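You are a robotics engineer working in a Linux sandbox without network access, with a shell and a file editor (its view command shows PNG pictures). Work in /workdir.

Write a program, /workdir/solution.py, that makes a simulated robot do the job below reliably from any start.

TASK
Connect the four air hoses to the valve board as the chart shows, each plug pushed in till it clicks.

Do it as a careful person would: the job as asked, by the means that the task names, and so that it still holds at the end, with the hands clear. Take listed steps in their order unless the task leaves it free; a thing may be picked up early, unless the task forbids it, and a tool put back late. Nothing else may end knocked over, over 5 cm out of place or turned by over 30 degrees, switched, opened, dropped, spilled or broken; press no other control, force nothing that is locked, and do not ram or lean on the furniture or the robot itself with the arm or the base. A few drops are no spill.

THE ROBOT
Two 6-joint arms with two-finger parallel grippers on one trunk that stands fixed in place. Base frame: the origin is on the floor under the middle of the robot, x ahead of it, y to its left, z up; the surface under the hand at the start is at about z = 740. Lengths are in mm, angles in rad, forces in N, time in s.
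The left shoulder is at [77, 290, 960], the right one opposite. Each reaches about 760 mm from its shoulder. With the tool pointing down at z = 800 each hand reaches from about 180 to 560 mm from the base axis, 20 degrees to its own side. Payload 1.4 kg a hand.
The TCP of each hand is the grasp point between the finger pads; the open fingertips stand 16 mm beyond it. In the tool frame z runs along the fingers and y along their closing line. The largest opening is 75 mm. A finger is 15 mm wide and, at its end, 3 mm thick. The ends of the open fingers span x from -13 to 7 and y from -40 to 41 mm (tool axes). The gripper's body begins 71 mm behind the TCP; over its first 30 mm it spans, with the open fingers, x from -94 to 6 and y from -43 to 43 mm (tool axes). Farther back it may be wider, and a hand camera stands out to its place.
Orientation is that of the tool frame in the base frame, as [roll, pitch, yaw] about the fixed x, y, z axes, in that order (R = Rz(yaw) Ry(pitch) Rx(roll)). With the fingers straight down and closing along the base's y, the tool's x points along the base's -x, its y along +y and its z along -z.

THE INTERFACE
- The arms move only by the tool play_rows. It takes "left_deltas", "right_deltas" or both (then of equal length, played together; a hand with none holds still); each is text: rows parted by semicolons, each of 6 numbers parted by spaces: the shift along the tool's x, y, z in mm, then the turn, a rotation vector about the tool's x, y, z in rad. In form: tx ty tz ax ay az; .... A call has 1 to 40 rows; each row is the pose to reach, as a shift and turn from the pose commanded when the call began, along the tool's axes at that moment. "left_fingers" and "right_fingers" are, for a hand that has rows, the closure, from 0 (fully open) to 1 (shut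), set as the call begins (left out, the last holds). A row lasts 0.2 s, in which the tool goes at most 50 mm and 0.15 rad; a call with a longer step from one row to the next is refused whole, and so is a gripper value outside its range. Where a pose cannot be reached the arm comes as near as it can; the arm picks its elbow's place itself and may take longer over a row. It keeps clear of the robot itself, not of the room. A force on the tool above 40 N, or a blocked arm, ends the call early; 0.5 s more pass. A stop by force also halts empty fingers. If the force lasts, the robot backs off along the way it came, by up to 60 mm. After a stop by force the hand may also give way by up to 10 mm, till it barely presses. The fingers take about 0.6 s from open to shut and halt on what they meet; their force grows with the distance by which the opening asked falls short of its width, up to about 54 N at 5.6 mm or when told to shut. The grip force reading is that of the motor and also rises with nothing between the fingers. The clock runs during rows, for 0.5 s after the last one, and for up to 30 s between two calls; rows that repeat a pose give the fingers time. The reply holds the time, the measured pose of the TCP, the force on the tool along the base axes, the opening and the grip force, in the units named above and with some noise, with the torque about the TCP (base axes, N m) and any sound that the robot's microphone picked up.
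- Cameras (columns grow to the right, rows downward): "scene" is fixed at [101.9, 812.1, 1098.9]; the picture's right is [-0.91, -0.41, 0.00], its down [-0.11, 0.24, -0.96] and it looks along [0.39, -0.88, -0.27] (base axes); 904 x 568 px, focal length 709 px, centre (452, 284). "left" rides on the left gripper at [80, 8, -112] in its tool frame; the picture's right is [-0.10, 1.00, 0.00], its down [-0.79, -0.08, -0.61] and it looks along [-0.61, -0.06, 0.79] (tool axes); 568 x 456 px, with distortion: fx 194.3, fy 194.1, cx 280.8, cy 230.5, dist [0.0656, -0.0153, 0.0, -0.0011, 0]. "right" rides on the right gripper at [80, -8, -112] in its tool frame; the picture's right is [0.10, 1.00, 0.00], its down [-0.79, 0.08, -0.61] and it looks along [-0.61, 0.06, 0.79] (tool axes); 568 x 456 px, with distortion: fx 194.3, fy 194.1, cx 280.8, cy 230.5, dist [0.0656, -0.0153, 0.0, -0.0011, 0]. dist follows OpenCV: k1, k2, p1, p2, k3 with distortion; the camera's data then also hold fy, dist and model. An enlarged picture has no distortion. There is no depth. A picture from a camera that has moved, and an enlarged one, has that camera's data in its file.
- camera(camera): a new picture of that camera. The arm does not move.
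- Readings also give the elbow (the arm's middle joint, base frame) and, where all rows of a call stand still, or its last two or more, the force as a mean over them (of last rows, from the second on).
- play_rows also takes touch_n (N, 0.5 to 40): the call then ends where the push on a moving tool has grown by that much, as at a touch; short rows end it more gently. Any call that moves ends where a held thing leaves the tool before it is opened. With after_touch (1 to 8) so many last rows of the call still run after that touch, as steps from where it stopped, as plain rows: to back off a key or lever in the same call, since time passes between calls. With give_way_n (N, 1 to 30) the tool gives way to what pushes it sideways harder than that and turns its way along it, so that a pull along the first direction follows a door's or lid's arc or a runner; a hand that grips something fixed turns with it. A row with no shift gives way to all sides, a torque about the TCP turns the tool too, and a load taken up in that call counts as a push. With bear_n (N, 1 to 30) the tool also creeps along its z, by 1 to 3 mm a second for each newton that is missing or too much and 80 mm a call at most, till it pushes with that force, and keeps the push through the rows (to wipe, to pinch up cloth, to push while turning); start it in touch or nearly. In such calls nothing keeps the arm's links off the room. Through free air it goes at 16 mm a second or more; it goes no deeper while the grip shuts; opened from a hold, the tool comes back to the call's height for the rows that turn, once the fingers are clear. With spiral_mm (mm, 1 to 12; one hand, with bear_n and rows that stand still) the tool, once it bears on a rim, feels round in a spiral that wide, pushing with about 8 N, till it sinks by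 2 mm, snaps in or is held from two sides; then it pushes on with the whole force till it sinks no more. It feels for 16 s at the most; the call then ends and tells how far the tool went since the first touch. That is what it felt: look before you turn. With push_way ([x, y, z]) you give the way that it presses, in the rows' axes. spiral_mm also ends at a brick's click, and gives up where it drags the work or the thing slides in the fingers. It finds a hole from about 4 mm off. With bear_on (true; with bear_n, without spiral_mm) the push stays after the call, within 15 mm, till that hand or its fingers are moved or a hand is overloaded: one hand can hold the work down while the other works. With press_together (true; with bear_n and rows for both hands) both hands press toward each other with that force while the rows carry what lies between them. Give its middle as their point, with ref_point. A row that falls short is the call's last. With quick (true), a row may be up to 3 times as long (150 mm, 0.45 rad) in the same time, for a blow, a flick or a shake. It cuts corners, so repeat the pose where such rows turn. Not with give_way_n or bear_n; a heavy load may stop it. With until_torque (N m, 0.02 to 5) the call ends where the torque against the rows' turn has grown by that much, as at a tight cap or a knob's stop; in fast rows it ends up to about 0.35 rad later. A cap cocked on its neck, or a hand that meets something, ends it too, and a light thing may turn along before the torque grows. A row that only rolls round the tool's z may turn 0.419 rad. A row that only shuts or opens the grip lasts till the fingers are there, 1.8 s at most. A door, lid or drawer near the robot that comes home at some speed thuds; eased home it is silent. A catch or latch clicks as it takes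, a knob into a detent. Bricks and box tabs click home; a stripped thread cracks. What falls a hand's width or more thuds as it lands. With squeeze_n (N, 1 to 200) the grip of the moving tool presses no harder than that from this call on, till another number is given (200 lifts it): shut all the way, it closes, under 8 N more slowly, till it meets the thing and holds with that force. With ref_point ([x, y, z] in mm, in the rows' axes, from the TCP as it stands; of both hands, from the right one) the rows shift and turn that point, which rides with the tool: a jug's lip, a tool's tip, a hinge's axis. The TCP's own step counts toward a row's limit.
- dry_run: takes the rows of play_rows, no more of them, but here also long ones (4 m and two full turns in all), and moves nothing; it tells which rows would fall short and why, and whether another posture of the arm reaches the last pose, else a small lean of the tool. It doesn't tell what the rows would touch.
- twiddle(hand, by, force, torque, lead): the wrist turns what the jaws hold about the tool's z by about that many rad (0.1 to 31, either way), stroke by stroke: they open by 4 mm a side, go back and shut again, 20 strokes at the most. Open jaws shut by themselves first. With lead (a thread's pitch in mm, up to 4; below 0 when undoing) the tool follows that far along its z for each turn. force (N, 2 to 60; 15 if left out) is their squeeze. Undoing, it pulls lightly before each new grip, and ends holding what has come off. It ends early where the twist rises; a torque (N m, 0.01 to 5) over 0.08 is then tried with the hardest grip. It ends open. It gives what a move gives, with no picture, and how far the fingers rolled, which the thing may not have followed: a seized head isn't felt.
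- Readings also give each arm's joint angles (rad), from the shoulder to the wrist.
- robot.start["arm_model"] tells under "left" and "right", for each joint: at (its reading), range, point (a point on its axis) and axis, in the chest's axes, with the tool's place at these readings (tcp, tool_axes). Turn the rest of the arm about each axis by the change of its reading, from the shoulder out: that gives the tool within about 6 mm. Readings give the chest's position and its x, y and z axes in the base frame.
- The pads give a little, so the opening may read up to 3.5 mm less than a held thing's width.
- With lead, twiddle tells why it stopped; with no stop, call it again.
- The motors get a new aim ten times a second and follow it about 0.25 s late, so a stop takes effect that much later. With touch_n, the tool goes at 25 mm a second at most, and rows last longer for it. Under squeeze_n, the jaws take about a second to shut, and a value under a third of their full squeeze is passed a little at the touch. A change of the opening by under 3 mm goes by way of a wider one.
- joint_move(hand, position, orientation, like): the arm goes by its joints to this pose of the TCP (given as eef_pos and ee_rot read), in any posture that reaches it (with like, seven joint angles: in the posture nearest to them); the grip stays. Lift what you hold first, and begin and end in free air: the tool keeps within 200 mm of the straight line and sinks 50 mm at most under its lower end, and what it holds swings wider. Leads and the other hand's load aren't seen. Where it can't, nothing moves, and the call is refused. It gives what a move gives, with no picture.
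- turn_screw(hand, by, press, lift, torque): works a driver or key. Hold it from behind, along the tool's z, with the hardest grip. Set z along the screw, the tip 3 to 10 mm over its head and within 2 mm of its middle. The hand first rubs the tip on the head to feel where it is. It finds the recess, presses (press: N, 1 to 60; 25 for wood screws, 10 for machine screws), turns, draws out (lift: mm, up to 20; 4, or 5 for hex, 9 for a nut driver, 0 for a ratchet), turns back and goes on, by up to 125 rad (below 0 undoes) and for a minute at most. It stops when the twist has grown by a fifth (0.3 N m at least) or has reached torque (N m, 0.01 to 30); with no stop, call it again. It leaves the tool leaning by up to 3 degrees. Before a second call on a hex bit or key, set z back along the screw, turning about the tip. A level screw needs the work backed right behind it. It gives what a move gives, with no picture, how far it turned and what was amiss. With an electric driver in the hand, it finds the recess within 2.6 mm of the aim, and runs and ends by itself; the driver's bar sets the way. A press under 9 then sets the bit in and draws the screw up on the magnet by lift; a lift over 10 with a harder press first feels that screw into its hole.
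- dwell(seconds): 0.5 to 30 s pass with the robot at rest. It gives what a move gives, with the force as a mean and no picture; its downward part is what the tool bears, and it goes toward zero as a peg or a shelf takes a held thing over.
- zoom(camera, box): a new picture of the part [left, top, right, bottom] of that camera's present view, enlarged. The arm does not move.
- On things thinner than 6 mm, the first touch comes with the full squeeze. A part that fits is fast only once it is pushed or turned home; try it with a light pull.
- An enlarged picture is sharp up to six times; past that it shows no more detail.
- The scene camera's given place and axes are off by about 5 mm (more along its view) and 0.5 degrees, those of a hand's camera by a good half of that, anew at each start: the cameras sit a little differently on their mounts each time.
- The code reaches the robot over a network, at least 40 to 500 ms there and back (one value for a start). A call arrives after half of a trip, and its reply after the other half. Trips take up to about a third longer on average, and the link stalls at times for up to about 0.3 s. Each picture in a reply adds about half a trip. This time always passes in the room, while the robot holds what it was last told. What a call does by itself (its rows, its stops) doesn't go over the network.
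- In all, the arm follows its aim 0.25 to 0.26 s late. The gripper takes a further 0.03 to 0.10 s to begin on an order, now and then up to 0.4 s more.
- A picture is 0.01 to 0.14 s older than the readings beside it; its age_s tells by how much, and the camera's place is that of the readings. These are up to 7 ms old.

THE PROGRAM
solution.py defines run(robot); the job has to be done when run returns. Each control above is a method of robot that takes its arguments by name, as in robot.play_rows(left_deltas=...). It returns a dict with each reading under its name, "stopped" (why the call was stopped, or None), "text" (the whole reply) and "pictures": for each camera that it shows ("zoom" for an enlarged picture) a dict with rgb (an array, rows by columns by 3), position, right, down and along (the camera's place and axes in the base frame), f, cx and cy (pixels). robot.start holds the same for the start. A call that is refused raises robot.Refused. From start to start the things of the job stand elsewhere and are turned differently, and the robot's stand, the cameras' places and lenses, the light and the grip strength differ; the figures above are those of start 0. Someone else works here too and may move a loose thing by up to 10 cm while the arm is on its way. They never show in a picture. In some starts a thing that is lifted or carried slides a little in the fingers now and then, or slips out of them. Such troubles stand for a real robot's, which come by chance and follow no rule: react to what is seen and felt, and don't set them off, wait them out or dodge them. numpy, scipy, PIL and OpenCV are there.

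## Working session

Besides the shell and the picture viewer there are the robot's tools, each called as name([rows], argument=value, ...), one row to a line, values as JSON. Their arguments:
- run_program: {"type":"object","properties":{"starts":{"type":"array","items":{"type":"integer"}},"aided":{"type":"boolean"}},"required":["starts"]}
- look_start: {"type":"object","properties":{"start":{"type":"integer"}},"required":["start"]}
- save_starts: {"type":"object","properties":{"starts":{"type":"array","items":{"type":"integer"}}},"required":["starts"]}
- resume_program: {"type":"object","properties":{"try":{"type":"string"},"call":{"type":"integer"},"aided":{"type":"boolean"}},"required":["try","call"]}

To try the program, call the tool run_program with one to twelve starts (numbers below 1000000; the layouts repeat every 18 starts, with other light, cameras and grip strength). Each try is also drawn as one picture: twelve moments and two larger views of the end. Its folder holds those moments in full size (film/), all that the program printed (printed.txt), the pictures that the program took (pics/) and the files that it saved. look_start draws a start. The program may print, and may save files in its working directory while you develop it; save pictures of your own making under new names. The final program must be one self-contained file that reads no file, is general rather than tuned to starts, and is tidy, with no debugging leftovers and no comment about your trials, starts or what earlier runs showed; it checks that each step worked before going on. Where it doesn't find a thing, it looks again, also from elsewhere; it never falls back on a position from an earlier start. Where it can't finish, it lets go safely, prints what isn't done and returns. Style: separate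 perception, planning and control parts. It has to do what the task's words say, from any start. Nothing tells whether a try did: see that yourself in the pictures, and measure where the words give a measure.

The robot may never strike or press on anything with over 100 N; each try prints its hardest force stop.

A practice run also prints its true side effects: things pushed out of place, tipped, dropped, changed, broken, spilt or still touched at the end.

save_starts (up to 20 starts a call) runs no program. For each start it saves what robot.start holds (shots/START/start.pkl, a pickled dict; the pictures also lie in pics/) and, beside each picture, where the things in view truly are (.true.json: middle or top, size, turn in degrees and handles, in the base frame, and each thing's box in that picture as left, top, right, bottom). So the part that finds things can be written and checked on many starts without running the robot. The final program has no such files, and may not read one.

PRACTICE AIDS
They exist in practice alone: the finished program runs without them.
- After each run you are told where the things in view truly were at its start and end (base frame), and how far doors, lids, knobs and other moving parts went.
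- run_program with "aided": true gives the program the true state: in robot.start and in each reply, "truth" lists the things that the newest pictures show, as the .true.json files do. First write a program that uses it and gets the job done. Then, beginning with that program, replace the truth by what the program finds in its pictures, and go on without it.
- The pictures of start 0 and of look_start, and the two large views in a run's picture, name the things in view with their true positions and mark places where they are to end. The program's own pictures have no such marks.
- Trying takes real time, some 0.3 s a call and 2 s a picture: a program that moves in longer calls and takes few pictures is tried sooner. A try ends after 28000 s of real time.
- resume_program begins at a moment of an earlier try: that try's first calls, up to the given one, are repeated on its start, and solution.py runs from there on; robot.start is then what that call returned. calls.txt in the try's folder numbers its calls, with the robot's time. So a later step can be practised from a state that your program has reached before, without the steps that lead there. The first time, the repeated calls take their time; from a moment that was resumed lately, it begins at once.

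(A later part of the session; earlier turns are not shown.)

```bash
cd /workdir/dev; cat g_plan.py h_arm.py
```

```text
# ======================================================================================================
# Planning
# ======================================================================================================
@dataclass
class Grip:
    """A way to take a lying plug: the tool's pose in the plug's level frame, and the way in."""
    lean: float
    roll: float
    skew: float
    gap: float
    tool: Pose
    up: np.ndarray
    cost: float

    @property
    def turned_back(self):
        return abs(self.skew) > np.pi / 2


def make_grip(lean, roll, skew):
    """Angles in degrees: fingers leaning along the plug, tipped to its side, and askew to it (shutting turns it)."""
    askew = abs((skew + 90) % 180 - 90)
    cost = ((lean - 37) / 10) ** 2 * (abs(skew) < 90) + (roll / 15) ** 2 + (askew / 17) ** 2
    lean, roll, skew, askew = np.radians([lean, roll, skew, askew])
    gap = 2 * HEX_CORNER / np.cos(askew) + 19 * np.tan(askew) + 9.5
    depth = (HEX_FLAT - (gap / 2 + 1) * abs(np.sin(roll))) / np.cos(roll)
    tipped = Pose(np.zeros(3), turn([0, 0, skew]) @ turn([roll, 0, 0]))
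    upright = tool_pose([-2.5, 0, -depth], 0, lean)
    return Grip(lean, roll, skew, gap, tipped @ upright.moved(-upright.R @ FINGER_TIP), tipped.R[:, 2], cost)


LEANS = (36, 30, 42)
PLUGGING_GRIPS = [make_grip(*angles) for angles in
                  itertools.product(LEANS, (0, 8, -8, 16, -16), (0, 8, -8, 16, -16, 24, -24))]
LAYING_GRIPS = [make_grip(*angles) for angles in
                itertools.product((0, 15, 28), (0, 10, -10, 18, -18), (0, 15, -15, 180, 165, -165))]
HOVER = 70.0


def hand_points(gap):
    """Points on the outside of the fingers, the gripper's body and the camera, in the tool's frame."""
    z = np.linspace(FINGER_DEPTHS[0], FINGER_DEPTHS[-1], 12)
    front, thickness = (np.interp(z, FINGER_DEPTHS, sizes) for sizes in (FINGER_FRONTS, FINGER_THICKNESS))
    fingers = [np.c_[FINGER_TIP[0] + (front - FINGER_TIP[0]) * share, side * (gap / 2 + 2 + (thickness - 2) * width), z]
               for share, width in ((0, 1), (0.5, 0.7), (1, 0)) for side in (-1, 1)]
    body = list(itertools.product(np.linspace(-94, 6, 6), (-43, 43), (-74, -101)))
    camera = CAMERA_MIDDLE + CAMERA_HALF * np.array(list(itertools.product((-1, 0, 1), repeat=3)))
    return np.concatenate([*fingers, body, camera])


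def fixtures(seated):
    """Boxes, as lowest and highest corner, round the board, what stands beside and behind it, and seated plugs."""
    boxes = [((0, -PLATE_HALF, -50), (70, PLATE_HALF, BLOCK_TOP)), ((10, -92, -50), (70, 92, 102)),
             ((PLATE_FRONT, -PLATE_HALF - 8, -50), (80, PLATE_HALF + 8, PLATE_TOP)),
             ((-190, -700, -50), (0, -298, 28)), ((-5, -700, -50), (200, -250, 55)),
             ((55, -700, -50), (300, 700, 120)), ((85, -700, -50), (300, 700, 300))]
    boxes += [((-40, PORT_Y[port] - 9, PORT_Z - 9), (0, PORT_Y[port] + 9, PORT_Z + 9)) for port in seated]
    return np.array(boxes, float)


def clearance(points, boxes):
    """The least distance from each set of points to the boxes; below zero inside one."""
    beyond = np.maximum(boxes[:, 0] - points[..., None, :], points[..., None, :] - boxes[:, 1])
    distance = np.linalg.norm(np.maximum(beyond, 0), axis=-1) + np.minimum(beyond.max(-1), 0)
    return distance.min((-1, -2))


def finger_room(grip):
    """Points of the room that the fingers pass on their way down and in, in the plug's level frame."""
    across = np.linspace(HEX_CORNER + 2.5, grip.gap / 2 + 3, 4)
    points = np.array(list(itertools.product((-9, -4, 1, 6, 11), np.r_[across, -across], (-5, 2, 10, 20, 32))), float)
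    return points @ turn([0, 0, grip.skew]).T + np.outer(points[:, 2], [*grip.up[:2], 0])


@dataclass
class Step:
    """Take a plug with an arm, and either push it into a port or lay it down at a better place."""
    arm: object
    plug: Plug
    grip: Grip
    cost: float
    port: int = None
    place: Pose = None


class Planner:
    """Chooses the next step from what lies where, what each arm can reach and what has failed so far."""

    def __init__(self, arms, chart):
        self.arms, self.chart = arms, chart
        self.seated, self.failures = set(), []
        self.middle = {arm.hand: arm.model.solve(tool_pose([-110, 40 * arm.side, 40], 0, 0.5), arm.chain.zero)[0]
                       for arm in arms}
        self.pushers = {(arm.hand, port) for arm in arms for port in range(len(PORT_Y)) if self.can_push(arm, port)}

    def reaches(self, arm, poses, margin=0.05):
        q, miss = arm.model.solve(poses, self.middle[arm.hand], margin)
        return (miss < 1) & (q[..., ELBOW] > 0.5)

    def can_push(self, arm, port):
        poses = [plug_at_port(port, SEATED_DEPTH + 25) @ make_grip(lean, 0, 0).tool for lean in LEANS]
        return PORT_Y[port] * arm.side > -100 and self.reaches(arm, stack(poses)).all()

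    def open_ports(self, colour):
        return [port for port, wanted in enumerate(self.chart) if wanted == colour and port not in self.seated]

    def grip_costs(self, arm, plug, grips, table=None):
        """What speaks against each grip: awkward angles, a narrow pass by the board, and things under the fingers."""
        level = plug.pose.levelled()
        tools = level @ stack([grip.tool for grip in grips])
        ups = np.array([grip.up for grip in grips]) @ level.R.T
        hands = np.array([tools[i](hand_points(grip.gap)) for i, grip in enumerate(grips)])
        room = np.min([clearance(hands + height * ups[:, None], fixtures(self.seated)) for height in (0, 18, 36)], 0)
        costs = np.array([grip.cost for grip in grips]) + (np.clip(8 - room, 0, None) / 4) ** 2
        usable = np.flatnonzero(room > 0)
        for height, margin in ((0, 0.05), (HOVER, 0.035)):
            if len(usable):
                usable = usable[self.reaches(arm, tools.moved(height * ups)[usable], margin)]
        if table is not None and len(usable):
            points = level(np.array([finger_room(grips[i]) for i in usable]))
            blocked = table.cluttered(points, plug).reshape(points.shape[:2])
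            for other in table.plugs:
                if np.linalg.norm(other.pose.p - plug.pose.p) > 12:
                    blocked |= np.linalg.norm(points - other.pose([18, 0, 0]), axis=-1) < 11
            costs[usable] += 2.5 * np.sqrt(blocked.sum(1) / 4)
        return np.where(np.isin(np.arange(len(grips)), usable), costs, np.inf)

    def best_grip(self, arm, plug, grips, table=None):
        costs = self.grip_costs(arm, plug, grips, table)
        for hand, colour, place, grip in self.failures:
            if (hand, colour) == (arm.hand, plug.colour) and np.linalg.norm(place - plug.pose.p) < 40:
                costs += [1.0 + (other is grip) for other in grips]
        return grips[costs.argmin()], costs.min()

    def second_end_cost(self, other, port, last_port):
        """How hard the hose's other plug will be to take, once the hose has drawn it towards `port`."""
        way = (other.pose.p - port_point(port))[:2]
        drawn = max(np.linalg.norm(way) - HOSE_SPAN, 0)
        x, y = other.pose.p[:2] - drawn * unit(way)
        plug = Plug(other.colour, flat_pose(min(x, -min(drawn, 80)), y, HEX_FLAT, other.pose.heading), 1)
        costs = [self.best_grip(arm, plug, PLUGGING_GRIPS)[1] for arm in self.arms if (arm.hand, last_port) in self.pushers]
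        return min([5.0, *costs])

    def plugging_steps(self, table):
        for plug, arm in itertools.product(table.plugs, self.arms):
            ports = self.open_ports(plug.colour)
            grip, cost = self.best_grip(arm, plug, PLUGGING_GRIPS, table)
            others = [other for other in table.plugs if other.colour == plug.colour and other is not plug]
            for port in ports:
                if np.isinf(cost) or (arm.hand, port) not in self.pushers:
                    continue
                outlook = min(-plug.pose.p[0], 110) / 25
                if len(ports) == 1:
                    outlook += 1.0
                elif others:
                    last_port = sum(ports) - port
                    crossed = (others[0].pose.p[1] - plug.pose.p[1]) * (PORT_Y[last_port] - PORT_Y[port]) < 0
                    outlook += 2.0 * crossed + 0.6 * self.second_end_cost(others[0], port, last_port)
                else:
                    outlook += 4.0
                yield Step(arm, plug, grip, cost + outlook, port=port)

    def places(self, plug, table):
        """Places from which a plug could be taken to its port with ease, and what speaks against each."""
        ports = self.open_ports(plug.colour)
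        places = stack([flat_pose(x, y, HEX_FLAT, plug.pose.heading + swing) for x, y, swing in itertools.product(
            (-80, -110, -140, -170), np.arange(-240, 281, 40), np.radians(np.arange(-75, 76, 25)))])
        plain = places @ make_grip(35, 0, 0).tool
        handy = np.any([self.reaches(arm, plain, 0.3) for arm in self.arms
                        if any((arm.hand, port) in self.pushers for port in ports)], 0)
        for port in self.seated:
            if self.chart[port] == plug.colour:
                handy &= np.linalg.norm(places.p - port_point(port), axis=1) < HOSE_SPAN
        places = places[handy]
        around = np.array(list(itertools.product(np.arange(-14, 30, 4), np.arange(-20, 21, 4), (-5, 10))), float)
        points = np.array([places[i](around) for i in range(len(places.p))]).reshape(-1, len(around), 3)
        clutter = table.cluttered(points, plug).reshape(points.shape[:2]).sum(1) if len(points) else 0
        shift, swing = places.p - plug.pose.p, np.abs(wrap(places.heading - plug.pose.heading))
        backward = np.clip(-shift @ plug.pose.R[:, 0], 0, None)
        return places, np.sqrt(clutter / 4) + np.linalg.norm(shift, axis=1) / 120 + backward / 150 + 0.7 * swing

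    def laying_steps(self, plug, table):
        places, drawbacks = self.places(plug, table)
        for arm, turned_back in itertools.product(self.arms, (False, True)):
            grip, cost = self.best_grip(arm, plug, [g for g in LAYING_GRIPS if g.turned_back == turned_back], table)
            if np.isfinite(cost) and len(drawbacks):
                tools = places @ make_grip(np.degrees(grip.lean), 0, 180 * turned_back).tool
                total = np.where(self.reaches(arm, tools), drawbacks, np.inf)
                yield Step(arm, plug, grip, 8.0 + cost + total.min(), place=places[total.argmin()])

    def next_step(self, table):
        steps = list(self.plugging_steps(table))
        if not steps or min(step.cost for step in steps) > 8.5:
            steps += [step for plug in table.plugs for step in self.laying_steps(plug, table)]
        return min((step for step in steps if np.isfinite(step.cost)), key=lambda step: step.cost, default=None)


# ======================================================================================================
# Control: one arm
# ======================================================================================================
class Link:
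    """The robot's controls, keeping the newest readings and counting the clicks that were heard."""

    def __init__(self, robot):
        self.robot, self.readings, self.clicks = robot, robot.start, 0

    def call(self, control, **arguments):
        reply = getattr(self.robot, control)(**arguments)
        heard = " ".join(line for line in reply["text"].splitlines() if line.startswith("heard"))
        self.clicks += "snap" in heard or "click" in heard
        if "left_eef_pos" in reply:
            self.readings = reply
        return reply


class Arm:
    """Moves one arm to true poses in the board's frame, making up for its soft joints and their friction."""

    def __init__(self, link, hand):
        start = link.robot.start
        self.link, self.hand, self.side = link, hand, 1 if hand == "left" else -1
        self.chain = Chain(start, hand)
        self.lens = start["pictures"][hand]
        self.model = Calibration(self.chain, read_pose(start, hand).inverse() @ camera_pose(self.lens))
        self.aim = None

    def reading(self, name):
        return self.link.readings[f"{self.hand}_{name}"]

    def posture(self, tool=None):
        """The joint readings, made finer by the tool's pose, which is given to more digits."""
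        tool = tool or read_pose(self.link.readings, self.hand)
        return self.chain.solve(tool, np.array(self.reading("joint angles"))[JOINTS])[0]

    @property
    def tool(self):
        return self.model.tool(self.posture())

    @property
    def holds_plug(self):
        return 11.5 < self.reading("finger_gap") < 17.8

    def look(self, point, zoom):
        """An enlarged picture about `point`, placed by the calibration, and the posture it was taken in."""
        size = np.array(self.lens["rgb"].shape[1::-1])
        x, y, depth = self.model.camera(self.posture()).inverse()(point)
        flat = np.array([x, y]) / max(depth, 1.0)
        radial = min(flat @ flat, 2.5)
        bulge = 1 + np.dot(self.lens["dist"][:2], [radial, radial ** 2]) if "dist" in self.lens else 1
        half = size / zoom / 2
        middle = np.clip(flat * bulge * self.lens["f"] + [self.lens["cx"], self.lens["cy"]], half, size - half)
        box = [int(round(edge)) for edge in (*(middle - half), *(middle + half))]
        picture = self.link.call("zoom", camera=self.hand, box=box)["pictures"]["zoom"]
        q = self.posture(camera_pose(picture) @ self.model.mount.inverse())
        return View(picture["rgb"], self.model.camera(q), picture["f"], np.array([picture["cx"], picture["cy"]])), q

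    def take_aim(self):
        """Make the motors' aim known by setting it to where the arm is."""
        aim = np.clip(self.posture(), *(self.chain.limits.T + [[0.02], [-0.02]]))
        pose = self.chain.tool(aim)
        self.link.call("joint_move", hand=self.hand, position=pose.p.tolist(),
                       orientation=Rotation.from_matrix(pose.R).as_euler("xyz").tolist(),
                       like=np.insert(aim, 2, 0).tolist())
        self.aim = aim

    def play(self, aims, gap=None):
        """Lead the motors through these joint aims, a row each; False if the robot ended the call early."""
        if self.aim is None:
            self.take_aim()
        path = [self.aim]
        for aim in np.clip(aims, *(self.chain.limits.T + [[0.005], [-0.005]])):
            step = self.chain.tool(path[-1]).step_to(self.chain.tool(aim))
            parts = int(max(np.linalg.norm(step[:3]) / 44, np.linalg.norm(step[3:]) / 0.135)) + 1
            path += list(np.linspace(path[-1], aim, parts + 1)[1:])
        fingers = {} if gap is None else {self.hand + "_fingers": 1 - gap / FULL_GAP}
        for first in range(1, len(path), 40):
            part = np.array(path[first:first + 40])
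            rows = self.chain.tool(self.aim).inverse() @ self.chain.tool(part)
            text = "; ".join(" ".join(f"{value:.5f}" for value in row) for row in np.c_[rows.p, turn_of(rows.R)])
            reply = self.link.call("play_rows", **{self.hand + "_deltas": text}, **fingers)
            self.aim = part[-1]
            if reply["stopped"] or "out of reach" in reply["text"]:
                self.aim = None
                return False
        return True

    def set_gap(self, gap):
        if self.aim is None:
            self.take_aim()
        return self.play([self.aim] * 6, gap)

    def leading(self, postures):
        """Aims for these postures, each leading by as much as friction holds its joint back."""
        before = self.posture()
        lag = self.chain.friction(postures[-1])
        lead = np.zeros(6) if self.aim is None else np.clip(self.aim - before, *lag)
        aims = []
        for change, posture in zip(np.diff([before, *postures], axis=0), postures):
            lead = np.clip(lead + 14 * change, *lag)
            aims.append(posture + lead)
        return np.array(aims)

    def move(self, *poses, step=35.0, gap=None):
        """Go along straight lines through `poses`; False if they are out of reach or the robot stopped."""
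        q = self.posture()
        here, postures = self.model.tool(q), []
        for pose in poses:
            way = here.step_to(pose)
            parts = int(max(np.linalg.norm(way[:3]), 290 * np.linalg.norm(way[3:])) / step) + 1
            for share in np.arange(1, parts + 1) / parts:
                q, miss = self.model.solve(here.changed(way * share), q)
                if miss > 30:
                    return False
                postures.append(q)
            here = pose
        return self.play(self.leading(postures + postures[-1:] * 2), gap)

    def travel(self, pose, height=115.0, **options):
        """Go to `pose` by way of a height at which the fingers pass over everything."""
        ends = [end.moved([0, 0, height - end.p[2]]) for end in (self.tool, pose) if end.p[2] < height - 5]
        return self.move(*ends, pose, **options)

    def settle(self, pose, point, within, gap=None):
        """Bring a point of the tool to where `pose` has it, to `within` along the board's axes if it can."""
        goal = pose
        for _ in range(4):
            if not self.move(goal, step=6.0, gap=gap):
                return False
            error = pose(point) - self.tool(point)
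            if np.all(np.abs(error) < within):
                break
            goal = pose.moved(np.clip(0.5 * (goal.p - pose.p + error), -5, 5))
        return True

    def push_lead(self, q, point):
        """By how much the aims have to lead for a point of the tool to push towards the board with one newton."""
        return self.chain.jacobian(q, point)[:3].T @ self.model.board().R[:, 0] / STIFFNESS

    def press(self, pose, point, forces):
        """Hold `pose` while a point of the tool pushes towards the board with one force after the other."""
        q = self.model.solve(pose, self.posture())[0]
        return self.play(q + np.outer(forces, self.push_lead(q, point)))

    def rub(self, poses, point, force, sway):
        """Go through `poses`, pushing towards the board and swaying the wrist from side to side."""
        postures = self.model.solve(stack(poses), self.posture())[0]
        forces = force * np.minimum(np.arange(1, len(poses) + 1) / 2, 1)
        aims = self.leading(postures) + np.outer(forces, self.push_lead(postures[0], point))
        aims[:, WRIST_YAW] += sway * np.resize([0, 1, 0, -1], len(poses))
        return self.play(aims)
```

```bash
cd /workdir/dev; cat i_job.py z_dbg.py z_res.py tr.py show.py ld.py
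```

```text
# ======================================================================================================
# Control: the job
# ======================================================================================================
# Poses for the left hand (the right one mirrors them): x, y, z of the TCP, heading and lean in degrees.
PARKED = (-200, 390, 240, 0, 0)
BOARD_LOOKS = ((-135, 20, 190, 0, 25), (-135, 20, 190, 0, 45), (-145, 180, 160, -25, 35), (-135, -100, 160, 25, 35),
               (-75, 120, 120, 0, 35), (-75, -60, 120, 0, 35), (-125, -50, 130, 45, 35), (-175, 100, 250, 0, 0),
               (-125, 50, 130, -60, 35))
CHART_LOOKS = ((-125, 20, 290, 0, 52), (-125, 120, 290, 0, 52), (-125, 120, 230, 35, 45), (-125, -20, 230, -45, 45))
TABLE_LOOKS = {"left": ((-190, 170, 240, 0, 0), (-110, 250, 200, 0, 0), (-200, 130, 170, 0, 5)),
               "right": ((-110, 170, 230, 0, 0), (-190, 250, 200, 0, 0), (-120, 130, 170, 0, -5))}
HELD_SPREAD = (6.0, 2.5, 5.0, 0.5, 0.25, 0.06)
# The heights, about the port's, at which the pin is rubbed over the face to find the mouth.
SHORT_SWEEP = np.r_[3.5, 3.5, np.linspace(3.5, -4, 11)]
LONG_SWEEP = np.interp(np.arange(37), [0, 2, 9, 27, 36], [1, 1, 8, -7, 2])
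RUB_FORCE, ENTRY_FORCE, PUSH_FORCES = 4.0, 13.0, (24.0, 28.0, 32.0)
ENTERED_DEPTH = 7.3


class Setback(Exception):
    """A step went wrong; the job goes on from a new look at the table."""


def require(condition, trouble):
    if not condition:
        raise Setback(trouble)


def posed(arm, x, y, z, heading, lean):
    return tool_pose([x, y * arm.side, z], np.radians(heading) * arm.side, np.radians(lean))


class Job:
    def __init__(self, robot):
        self.link = Link(robot)
        self.arms = [Arm(self.link, hand) for hand in HANDS]
        self.tints, self.planner = {}, None

    def sight(self, arm, point, zoom):
        view = arm.look(point, zoom)[0]
        return Sight(view, Colours(view.rgb, self.tints[arm.hand]))

    def park(self, arm):
        for _ in range(3):
            if arm.travel(posed(arm, *PARKED)):
                return

    # Getting one's bearings
    def calibrate(self, arm):
        """Look at the board from many postures to learn where the arm and its camera truly are."""
        for shift in (0, 40, -40):
            for x, y, *rest in BOARD_LOOKS:
                known = len(arm.model.sightings)
                pose = posed(arm, x, y + shift, *rest) if known else posed(arm, x - 40, y + shift, 220, *rest[1:])
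                if not arm.travel(pose, gap=0):
                    continue
                eye = arm.model.camera(arm.posture()).p
                ahead = eye[1] - 0.5 * eye[0] * np.tan(pose.heading)
                view, q = arm.look([-20, np.clip(ahead, -120, 120), 40], 1.7 if known else 1.4)
                fix = (track_board(view) if known > 3 else None) or find_board(view)
                if fix is not None:
                    arm.model.learn(q, fix)
                    if arm.hand not in self.tints:
                        self.tints[arm.hand] = table_tint(fix.view)
            if len(arm.model.sightings) >= 7:
                return
        raise Setback(f"the {arm.hand} hand's camera doesn't find the valve board")

    def find_chart(self, arm):
        for look in CHART_LOOKS:
            arm.travel(posed(arm, *look), gap=0)
            for y, zoom in ((0, 2.3), (70, 2.8), (-70, 2.8)):
                sight = self.sight(arm, [190, y, 150], zoom)
                chart = read_chart(sight.view, sight.colours)
                if chart is not None:
                    return chart
        return None

    def prepare(self):
        chart = None
        for arm in self.arms:
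            self.park(arm)
        for arm in self.arms:
            self.calibrate(arm)
            chart = chart or self.find_chart(arm)
            self.park(arm)
        require(chart, "the chart can't be read")
        self.planner = Planner(self.arms, chart)
        print("Chart:", ", ".join(f"{name} {colour}" for name, colour in zip(PORT_NAMES, chart)))

    def survey(self, first_round=0):
        """Look at the table from above with both hands, and again from elsewhere while a plug is missing."""
        table = Table([])
        for turn_ in range(first_round, first_round + 3):
            for arm in self.arms:
                arm.travel(posed(arm, *TABLE_LOOKS[arm.hand][turn_ % 3]), gap=0)
            for arm, y in itertools.product(self.arms, (200, -130)):
                table.sights.append(self.sight(arm, [-115, y * arm.side, 0], 2.3))
            wanted = {colour: len(self.planner.open_ports(colour)) for colour in COLOURS}
            table.plugs = [plug for colour, count in wanted.items() if count
                           for plug in find_plugs(table.sights, colour, self.planner.seated, count)]
            if len(table.plugs) == sum(wanted.values()):
                break
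        return table

    # Handling a plug
    def look_at_plug(self, arm, plug, zoom):
        """The plug as a close picture shows it, and that picture."""
        sight = self.sight(arm, plug.pose.p, zoom)
        seen = refit_plug(sight, plug.colour, plug.pose.levelled(), (6.0, 6.0, 4.0, 0.3, 0.15, 0.3), [np.zeros(6)])
        if seen.quality < 0.7:
            near = lying_plugs(sight.view, sight.colours, plug.colour, plug.pose.p[:2] - 45, plug.pose.p[:2] + 45,
                               (6.0, 6.0, 5.0, 0.3, 0.15, 0.4))
            seen = max([seen, *near], key=lambda other: other.quality)
        require(seen.quality > 0.45, f"the {plug.colour} plug isn't where it was")
        return seen, sight

    def pick(self, step, table):
        """Take the step's plug and lift it; returns its pose in the tool's frame."""
        arm, plug, grip = step.arm, step.plug, step.grip
        grips = PLUGGING_GRIPS if step.place is None else [g for g in LAYING_GRIPS if g.turned_back == grip.turned_back]

        def above(height):
            level = plug.pose.levelled()
            return (level @ grip.tool).moved(level.R @ grip.up * height)

        require(arm.travel(above(HOVER), gap=48), "the way to the plug is barred")
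        plug, sight = self.look_at_plug(arm, plug, 3.2)
        require(np.linalg.norm(plug.pose.p - step.plug.pose.p) < 25, f"the {plug.colour} plug has moved")
        grip, cost = self.planner.best_grip(arm, plug, grips, Table(table.sights + [sight], table.plugs))
        require(np.isfinite(cost), f"the {plug.colour} plug can't be taken as it lies")
        step.grip = grip
        require(arm.move(above(26), step=20.0, gap=grip.gap + 6), "the way to the plug is barred")
        plug = self.look_at_plug(arm, plug, 4.0)[0]
        DBG('pick', arm, plug, grip, cost)
        require(arm.settle(above(16), FINGER_TIP, [2, 2, 4], grip.gap), "the way to the plug is barred")
        sink = 3.5 + max(plug.pose.p[2] - HEX_FLAT - 1.5, 0)
        require(arm.move(above(-sink), step=4.0), "the fingers don't get down to the plug")
        DBG('down', arm, above(0))
        arm.set_gap(0)
        DBG('shut', arm, above(0))
        require(arm.holds_plug, f"the fingers missed the {plug.colour} plug")
        upright = make_grip(np.degrees(grip.lean), 0, 180 * grip.turned_back).tool.inverse()
        held = Pose((arm.tool.inverse()(plug.pose.p)) * [1, 0, 1], upright.R @ turn([-grip.roll, 0, 0]))
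        require(arm.move(above(25), above(HOVER), step=12.0) and arm.holds_plug, f"the {plug.colour} plug slipped out")
        return held

    def look_in_hand(self, arm, colour, held, point, zoom):
        """The held plug's pose in the tool's frame, and the picture that shows it."""
        sight = self.sight(arm, point, zoom)
        in_hand = Sight(sight.view.seen_from(arm.model.seat()), sight.colours)
        plug = refit_plug(in_hand, colour, held, HELD_SPREAD, [np.zeros(6)])
        if plug.quality < 0.72:
            starts = [(x, 0, z, roll, pitch, 0) for x, z in ((0, 0), (0, -3), (0, 3), (-5, 0), (5, 0))
                      for roll in (0, 0.35, -0.35) for pitch in (0, -0.2)]
            plug = refit_plug(in_hand, colour, held, HELD_SPREAD, starts)
        DBG('held', plug, held)
        require(plug.quality > 0.45, f"the {colour} plug sits badly in the fingers")
        return plug.pose, sight.view

    @staticmethod
    def upright_tool(plug, held):
        """The tool's pose that puts the held plug on the axis of `plug`, with the fingers closing level."""
        tool = plug @ held.inverse()
        side = plug.R.T @ tool.R[:, 1]
        return plug @ Pose(np.zeros(3), turn([-np.arctan(side[2] / side[1]), 0, 0])) @ held.inverse()

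    def enter(self, arm, port, colour, held):
        """Lead the pin into the port's mouth; returns the plug's pose in the tool's frame."""
        def tool_at(depth, height=0.0):
            return self.upright_tool(plug_at_port(port, depth).moved(shift + [0, 0, height]), held)

        shift, slipped = np.zeros(3), f"the {colour} plug slipped out"
        for sweep in (SHORT_SWEEP, LONG_SWEEP, SHORT_SWEEP, LONG_SWEEP, LONG_SWEEP):
            require(arm.move(tool_at(-24, 3), step=12.0) and arm.holds_plug, slipped)
            if arm.tool(held(PIN_TIP))[0] > 0:
                return held
            require(arm.move(tool_at(-11, 3), step=6.0) and arm.holds_plug, slipped)
            held, view = self.look_in_hand(arm, colour, held, arm.tool(held([20, 0, 3])), 5.0)
            mouth = locate_port(view, port)
            shift = shift if mouth is None else mouth - port_point(port)
            room = clearance(tool_at(SEATED_DEPTH)(hand_points(2 * HEX_CORNER)), fixtures(()))
            DBG('mouth', mouth, shift, room)
            require(room > 1 and self.planner.reaches(arm, tool_at(SEATED_DEPTH)), f"the {colour} plug has slid too far")
            tip = held(PIN_TIP)
            require(arm.settle(tool_at(-3.5, sweep[0]), tip, [3, 2.5, 2]), slipped)
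            DBG('tip', arm, held, tool_at(0))
            require(arm.rub([tool_at(2, height) for height in sweep], tip, RUB_FORCE, 0.065), slipped)
            DBG('tip', arm, held, tool_at(0))
            require(self.shove(arm, port, held, ENTRY_FORCE) and arm.holds_plug, slipped)
            DBG('tip', arm, held, tool_at(0))
            if arm.tool(tip)[0] > ENTERED_DEPTH:
                return held
        raise Setback(f"the {colour} plug doesn't go into {PORT_NAMES[port]}")

    def shove(self, arm, port, held, force):
        """Push along the plug for a moment, and ease off again."""
        tip = held(PIN_TIP)
        line = (arm.tool(tip) - port_point(port)) * [0, 1, 1]
        pose = self.upright_tool(plug_at_port(port, 4 + 0.4 * force).moved(line), held)
        return arm.press(pose, tip, [force, force, force, 3.0, 3.0])

    def push_home(self, arm, port, held):
        """Push the plug, harder each time, till it clicks; True if it did."""
        clicks = self.link.clicks
        for force in PUSH_FORCES:
            pushed = self.shove(arm, port, held, force)
            DBG('push', force, arm, held, self.upright_tool(plug_at_port(port, 0), held))
            if self.link.clicks > clicks or not pushed:
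                break
        return self.link.clicks > clicks

    def let_go(self, arm):
        """Open the fingers a little and draw them up and back, clear of what they held."""
        arm.play([arm.posture()])
        arm.set_gap(max(arm.reading("finger_gap") + 10, 27))
        tool = arm.tool
        back = min(-45 - tool.p[0], 0)
        arm.move(tool.moved([0.3 * back, 0, 25]), tool.moved([back, 0, max(115 - tool.p[2], 25)]), step=15.0)

    def plug_in(self, step, held):
        arm, port, colour = step.arm, step.port, step.plug.colour
        lifted, before = arm.tool, self.upright_tool(plug_at_port(port, -45).moved([0, 0, 30]), held)
        way = [lifted.moved([min(-70 - lifted.p[0], 0), 0, 0]), before]
        require(arm.move(*way, step=22.0) and arm.holds_plug, f"the {colour} plug slipped out")
        for _ in range(3):
            held = self.enter(arm, port, colour, held)
            if self.push_home(arm, port, held):
                self.planner.seated.add(port)
                return self.let_go(arm)
        raise Setback(f"the {colour} plug doesn't click into {PORT_NAMES[port]}")

    def lay_down(self, arm, place, held):
        tool = self.upright_tool(place, held)
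        over = tool.moved([0, 0, HOVER - 10])
        if arm.move(over, step=20.0) and arm.holds_plug:
            arm.move(tool.moved([0, 0, 15]), tool.moved([0, 0, -1]), step=10.0)
        self.let_go(arm)

    def set_aside(self, arm):
        """Put down whatever the fingers still hold, on the table before the board."""
        if arm.reading("finger_gap") > 2 and arm.reading("gripper_force") > 10:
            tool = arm.tool
            lowest = (tool.R @ FINGER_TIP)[2]
            if tool.p[2] + lowest > 12:
                back = tool.moved([min(-50 - tool.p[0], 0), 0, 0])
                aside = back.moved([min(-100 - back.p[0], 0), 0, 0])
                arm.move(back, aside, aside.moved([0, 0, 1 - lowest - aside.p[2]]), step=12.0)
        self.let_go(arm)

    def take_step(self, step, table):
        self.park(self.arms[1 - self.arms.index(step.arm)])
        try:
            held = self.pick(step, table)
            if step.place is None:
                self.plug_in(step, held)
                print(f"The {step.plug.colour} hose has clicked into {PORT_NAMES[step.port]}.")
            else:
                self.lay_down(step.arm, step.place, held)
                print(f"A {step.plug.colour} plug has been laid within better reach.")
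        except Setback as setback:
            print(f"Setback: {setback}.")
            self.planner.failures.append((step.arm.hand, step.plug.colour, step.plug.pose.p, step.grip))
            self.set_aside(step.arm)
        self.park(step.arm)

    def connect_all(self):
        idle = 0
        for _ in range(24):
            if len(self.planner.seated) == len(PORT_Y) or idle == 2:
                return
            table = self.survey(idle)
            step = self.planner.next_step(table)
            DBG('plan', table, step)
            idle = idle + 1 if step is None else 0
            if step is not None:
                self.take_step(step, table)

    def finish(self):
        for arm in self.arms:
            self.park(arm)
        left = [name for port, name in enumerate(PORT_NAMES) if self.planner is None or port not in self.planner.seated]
        print("Not done: no plug has clicked into " + ", ".join(left) if left else "All four hoses are connected.")


def run(robot):
    job = Job(robot)
    try:
        job.prepare()
        job.connect_all()
    except Setback as setback:
        print(f"Stopping: {setback}.")
    job.finish()


import pickle, time
class Recorder:
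    def __init__(s, robot):
        s.robot = robot; s.start = robot.start; s.Refused = robot.Refused; s.log = [('start', {}, robot.start)]; s.notes = []
    def __getattr__(s, name):
        def call(**kw):
            try: r = getattr(s.robot, name)(**kw)
            except s.Refused as e:
                LOG('REFUSED', name, str(e)[:300]); raise
            s.log.append((name, kw, r))
            extra = [l for l in r['text'].split('\n') if (not l.startswith(('left_', 'right_', 'left j', 'right j', 'chest', 'clock', 'truth', 'stops so')) and name not in ('zoom', 'camera')) or l.startswith('heard')]
            if extra: LOG('  TEXT', ' | '.join(extra)[:300])
            return r
        return call
def LOG(*a):
    print(len(REC.log) - 1, *a, file=LOGF, flush=True)
def DBG(kind, *a):
    d = np.degrees
    if kind == 'plan':
        table, s = a
        LOG('PLUGS', ' '.join(f'{p.colour[0]}({p.pose.p[0]:.0f},{p.pose.p[1]:.0f},{d(p.pose.heading):.0f};{p.quality:.1f})' for p in table.plugs), 'cpu %.0f real %.0f' % (time.process_time(), time.time() - T0))
        if s: LOG('STEP', s.arm.hand, s.plug.colour, s.plug.pose.p.round(), 'port', s.port is not None and PORT_NAMES[s.port], 'place', s.place and (s.place.p.round(), d(s.place.heading).round()), 'grip', d([s.grip.lean, s.grip.roll, s.grip.skew]).round(), 'cost %.1f' % s.cost)
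        REC.notes.append((len(REC.log) - 1, 'plan', [(p.colour, p.pose.p, p.pose.R) for p in table.plugs], sorted(JOB.planner.seated), {a.hand: a.model.values for a in JOB.arms}, JOB.tints))
    elif kind == 'pick':
        arm, p, g, c = a; LOG('  pick', p.pose.p, d(turn_of(p.pose.levelled().R.T @ p.pose.R))[:2], 'h %.0f q %.2f' % (d(p.pose.heading), p.quality), 'grip', d([g.lean, g.roll, g.skew]).round(), 'cost %.1f' % c)
    elif kind in ('down', 'shut'):
        arm, pose = a; e = pose.step_to(arm.tool); LOG('  ' + kind, e[:3], d(e[3:]), 'F', arm.reading('contact_force'), 'gap', arm.reading('finger_gap'), arm.reading('gripper_force'))
    elif kind == 'held':
        p, h = a; e = h.inverse() @ p.pose; LOG('  held', p.pose.p, 'change', e.p, d(turn_of(e.R)), 'q %.2f' % p.quality)
        REC.notes.append((len(REC.log) - 1, 'held', p.colour, p.pose.p, p.pose.R, h.p, h.R))
    elif kind == 'tip':
        arm, held, pose = a; t = held(PIN_TIP); LOG('    tip', arm.tool(t) - pose(t), 'F', arm.reading('contact_force'))
    elif kind == 'push':
        f, arm, held, pose = a; t = held(PIN_TIP); LOG('    push', f, arm.tool(t) - pose(t), d(pose.step_to(arm.tool)[3:]), 'F', arm.reading('contact_force'))
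    else: LOG('  ' + kind, *a)
_run, _init, _print = run, Job.__init__, print
def _jobinit(self, robot):
    global JOB
    JOB = self; _init(self, robot)
Job.__init__ = _jobinit
def print(*a, **k):
    _print(*a, **k)
    if not k: LOG('>>', *a)
def run(robot):
    global REC, LOGF, T0
    np.set_printoptions(precision=1, suppress=True, linewidth=200)
    REC = Recorder(robot); LOGF = open('dbg.txt', 'w'); T0 = time.time()
    try:
        _run(REC); REC.camera(camera='scene')
    finally:
        pickle.dump(REC.log, open('log.pkl', 'wb')); pickle.dump(REC.notes, open('notes.pkl', 'wb'))


def restore(robot, run, call):
    """job as it was at that call of an earlier try"""
    global JOB
    L = pickle.load(open(f'/workdir/runs/{run}/log.pkl', 'rb')); notes = pickle.load(open(f'/workdir/runs/{run}/notes.pkl', 'rb'))
    now = robot.start; robot.start = L[0][2]; robot.log[0] = L[0]
    job = Job(robot); job.link.readings = now if 'left_eef_pos' in now else [r for _, _, r in L[:call + 1] if 'left_eef_pos' in r][-1]
    plan = [n for n in notes if n[1] == 'plan' and n[0] <= call][-1]
    for arm in job.arms:
        arm.model.values = plan[4][arm.hand]; aim = None
        for n, kw, r in L[:call + 1]:
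            if n == 'joint_move' and kw['hand'] == arm.hand: aim = Pose(np.array(kw['position']), Rotation.from_euler('xyz', kw['orientation']).as_matrix())
            if n == 'play_rows' and arm.hand + '_deltas' in kw:
                row = np.array([float(v) for v in kw[arm.hand + '_deltas'].split(';')[-1].split()])
                aim = aim @ Pose(row[:3], turn(row[3:]))
                if r['stopped']: aim = read_pose(r, arm.hand)
        arm.aim = arm.chain.solve(aim, arm.posture())[0]
    job.tints = plan[5]; job.planner = Planner(job.arms, ['red', 'blue', 'blue', 'red', 'yellow', 'green', 'green', 'yellow']); job.planner.seated = set(plan[3])
    helds = [n for n in notes if n[1] == 'held' and n[0] <= call]
    job.held = Pose(helds[-1][3], helds[-1][4]) if helds else None
    return job
def _run(robot): body(robot)
"""dbg.txt with the true place of the plug nearest to the working hand"""
import sys,pickle,numpy as np
run=sys.argv[1]; lo,hi=(int(a) for a in sys.argv[2:4]) if len(sys.argv)>3 else (0,10**9)
L=pickle.load(open(f'/workdir/runs/{run}/log.pkl','rb')); hand='left'; last=L[0][2]
for l in open(f'/workdir/runs/{run}/dbg.txt').read().splitlines():
    w=l.split(); i=int(w[0])
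    if w[1]=='STEP': hand=w[2]
    if not lo<=i<=hi: continue
    r=L[i][2]; t=''
    if w[1] in('tip','push','held','down','shut','pick','depth') and 'truth' in r:
        p=np.array([x[2] for x in L[:i+1] if hand+'_eef_pos' in x[2]][-1][hand+'_eef_pos'])
        ps=[o for o in r['truth'] if 'plug' in o['name']]
        if ps: o=min(ps,key=lambda o:np.linalg.norm(o['centre']-p)); t=f"   TRUE {o['centre']} t{o['tilt']}"
    print(l[:200]+t)
import sys,pickle,numpy as np
from mont import mont
L=pickle.load(open(f'/workdir/runs/{sys.argv[1]}/log.pkl','rb'))
cols=int(sys.argv[2]); H=int(sys.argv[3]) or None
ids=[int(a) for a in sys.argv[4:]]
if not ids: print([(i,l[1].get('camera')) for i,l in enumerate(L) if l[0] in('zoom','camera')])
ims=[]
for i in ids:
    n,kw,r=L[i]; p=list(r['pictures'].values())[0]['rgb']
    ims.append(p if kw.get('camera')=='scene' else p[::-1,::-1])
if ims: mont('/workdir/tmp/m.png',ims,cols,H)
import pickle,sys,time,os
sys.path.insert(0,"/workdir/dev")
for f in ('a_head','b_view','c_board','d_plug','d2_sense','e_arm','g_plan','h_arm','i_job','dbg'): exec(open('/workdir/dev/'+f+'.py').read())
from mont import mont
np.set_printoptions(precision=2,suppress=True,linewidth=200)
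def load(run): return pickle.load(open(f'/workdir/runs/{run}/log.pkl','rb'))
def toolview(L,i):
    """view with the camera in the nominal tool frame"""
    h=L[i][1]['camera']; st=L[0][2]; p=L[i][2]['pictures']['zoom']
    return View(p['rgb'],read_pose(st,h).inverse()@camera_pose(st['pictures'][h]),p['f'],np.array([p['cx'],p['cy']]))
def replay_views(L,hand,upto=10**9,learn=True):
    """all zooms of a hand with q; learns the calibration from wide ones"""
    st=L[0][2]; ch=Chain(st,hand); cal=Calibration(ch,read_pose(st,hand).inverse()@camera_pose(st['pictures'][hand])); last=st; out={}
    for i,(n,kw,r) in enumerate(L[:upto]):
        if hand+'_eef_pos' in r: last=r
        if n=='zoom' and kw['camera']==hand:
            p=r['pictures']['zoom']; q=ch.solve(camera_pose(p)@cal.mount.inverse(),np.array(last[hand+'_joint angles'])[JOINTS])[0]
            v=View(p['rgb'],cal.camera(q),p['f'],np.array([p['cx'],p['cy']])); fix=None
            if learn and p['f']<560:
                fix=(track_board(v) if len(cal.sightings)>3 else None) or find_board(v)
                if fix: cal.learn(q,fix)
            out[i]=(v,q,fix)
    return cal,{i:(v.seen_from(cal.camera(q)),q,f) for i,(v,q,f) in out.items()}
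def joint_log(L):
    """(call, hand, q before, aim before, aim, q after, rows, stopped)"""
    st=L[0][2]; ch={h:Chain(st,h) for h in HANDS}; aim={h:None for h in HANDS}; last=st; out=[]
    for i,(n,kw,r) in enumerate(L):
        if n=='joint_move': aim[kw['hand']]=Pose(np.array(kw['position']),Rotation.from_euler('xyz',kw['orientation']).as_matrix())
        if n=='play_rows':
            h=[x for x in kw if 'deltas' in x][0].split('_')[0]
            rows=np.array([[float(v) for v in row.split()] for row in kw[h+'_deltas'].split(';')])
            a0=aim[h]; aim[h]=aim[h]@Pose(rows[-1,:3],turn(rows[-1,3:]))
            q0=ch[h].solve(read_pose(last,h),np.array(last[h+'_joint angles'])[JOINTS])[0]; q1=ch[h].solve(read_pose(r,h),np.array(r[h+'_joint angles'])[JOINTS])[0]
            out.append((i,h,q0,ch[h].solve(a0,q0)[0],ch[h].solve(aim[h],q1)[0],q1,len(rows),r['stopped']))
            if r['stopped']: aim[h]=read_pose(r,h)
        if 'left_eef_pos' in r: last=r
    return ch,out
```

```bash
cd /workdir; ls runs; ls runs/018_start5 runs/018_start5/film | head -40; cat runs/018_start5/printed.txt; ls pics | head -30; nproc; free -g
```

```text
002_start10
003_start0
004_start10
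004_start13
005_start10
006_start0
007_start0
008_start18
009_start18
010_start18
011_start25
011_start3
012_start18
013_start18
014_start18
015_start18
016_start18
017_start18
018_start1
018_start2
018_start4
018_start5
runs/018_start5:
calls.txt
dbg.txt
film
film.png
log.pkl
notes.pkl
pics
printed.txt
solution.py

runs/018_start5/film:
00_0s.png
01_36s.png
02_61s.png
03_99s.png
04_144s.png
05_187s.png
06_259s.png
07_322s.png
08_457s.png
09_627s.png
10_697s.png
11_793s.png
Chart: C1 red, C2 blue, 1A blue, 1B red, 2A yellow, 2B green, L1 green, L2 yellow
The green hose has clicked into 2B.
The blue hose has clicked into 1A.
The green hose has clicked into L1.
Setback: the blue plug doesn't go into C2.
The yellow hose has clicked into L2.
The red hose has clicked into 1B.
Setback: the fingers don't get down to the plug.
The yellow hose has clicked into 2A.
The red hose has clicked into C1.
Setback: the fingers don't get down to the plug.
Setback: the fingers don't get down to the plug.
Setback: the fingers don't get down to the plug.
Setback: the way to the plug is barred.
Traceback (most recent call last):
  File "solution.py", line 1450, in take_step
    held = self.pick(step, table)
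  File "solution.py", line 1329, in pick
    require(arm.move(above(26), step=20.0, gap=grip.gap + 6), "the way to the plug is barred")
    ~~~~~~~^^^^^^^^^^^^^^^^^^^^^^^^^^^^^^^^^^^^^^^^^^^^^^^^^^^^^^^^^^^^^^^^^^^^^^^^^^^^^^^^^^^
  File "solution.py", line 1222, in require
    raise Setback(trouble)
<run_path>.Setback: the way to the plug is barred

During handling of the above exception, another exception occurred:

Traceback (most recent call last):
  File "solution.py", line 1540, in run
    _run(REC); REC.camera(camera='scene')
    ~~~~^^^^^
  File "solution.py", line 1486, in run
    job.connect_all()
    ~~~~~~~~~~~~~~~^^
  File "solution.py", line 1473, in connect_all
    self.take_step(step, table)
    ~~~~~~~~~~~~~~^^^^^^^^^^^^^
  File "solution.py", line 1460, in take_step
    self.set_aside(step.arm)
    ~~~~~~~~~~~~~~^^^^^^^^^^
  File "solution.py", line 1445, in set_aside
    self.let_go(arm)
    ~~~~~~~~~~~^^^^^
  File "solution.py", line 1411, in let_go
    arm.play([arm.posture()])
    ~~~~~~~~^^^^^^^^^^^^^^^^^
  File "solution.py", line 1115, in play
    self.take_aim()
    ~~~~~~~~~~~~~^^
  File "solution.py", line 1107, in take_aim
    self.link.call("joint_move", hand=self.hand, position=pose.p.tolist(),
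    ~~~~~~~~~~~~~~^^^^^^^^^^^^^^^^^^^^^^^^^^^^^^^^^^^^^^^^^^^^^^^^^^^^^^^^
  File "solution.py", line 1054, in call
    reply = getattr(self.robot, control)(**arguments)
  File "solution.py", line 1498, in call
    try: r = getattr(s.robot, name)(**kw)
             ~~~~~~~~~~~~~~~~~~~~~~^^^^^^
Refused: it found no way there; nothing moved
2
               total        used        free      shared  buff/cache   available
Mem:               3           0           3           0           0           3
Swap:              0           0           0
```

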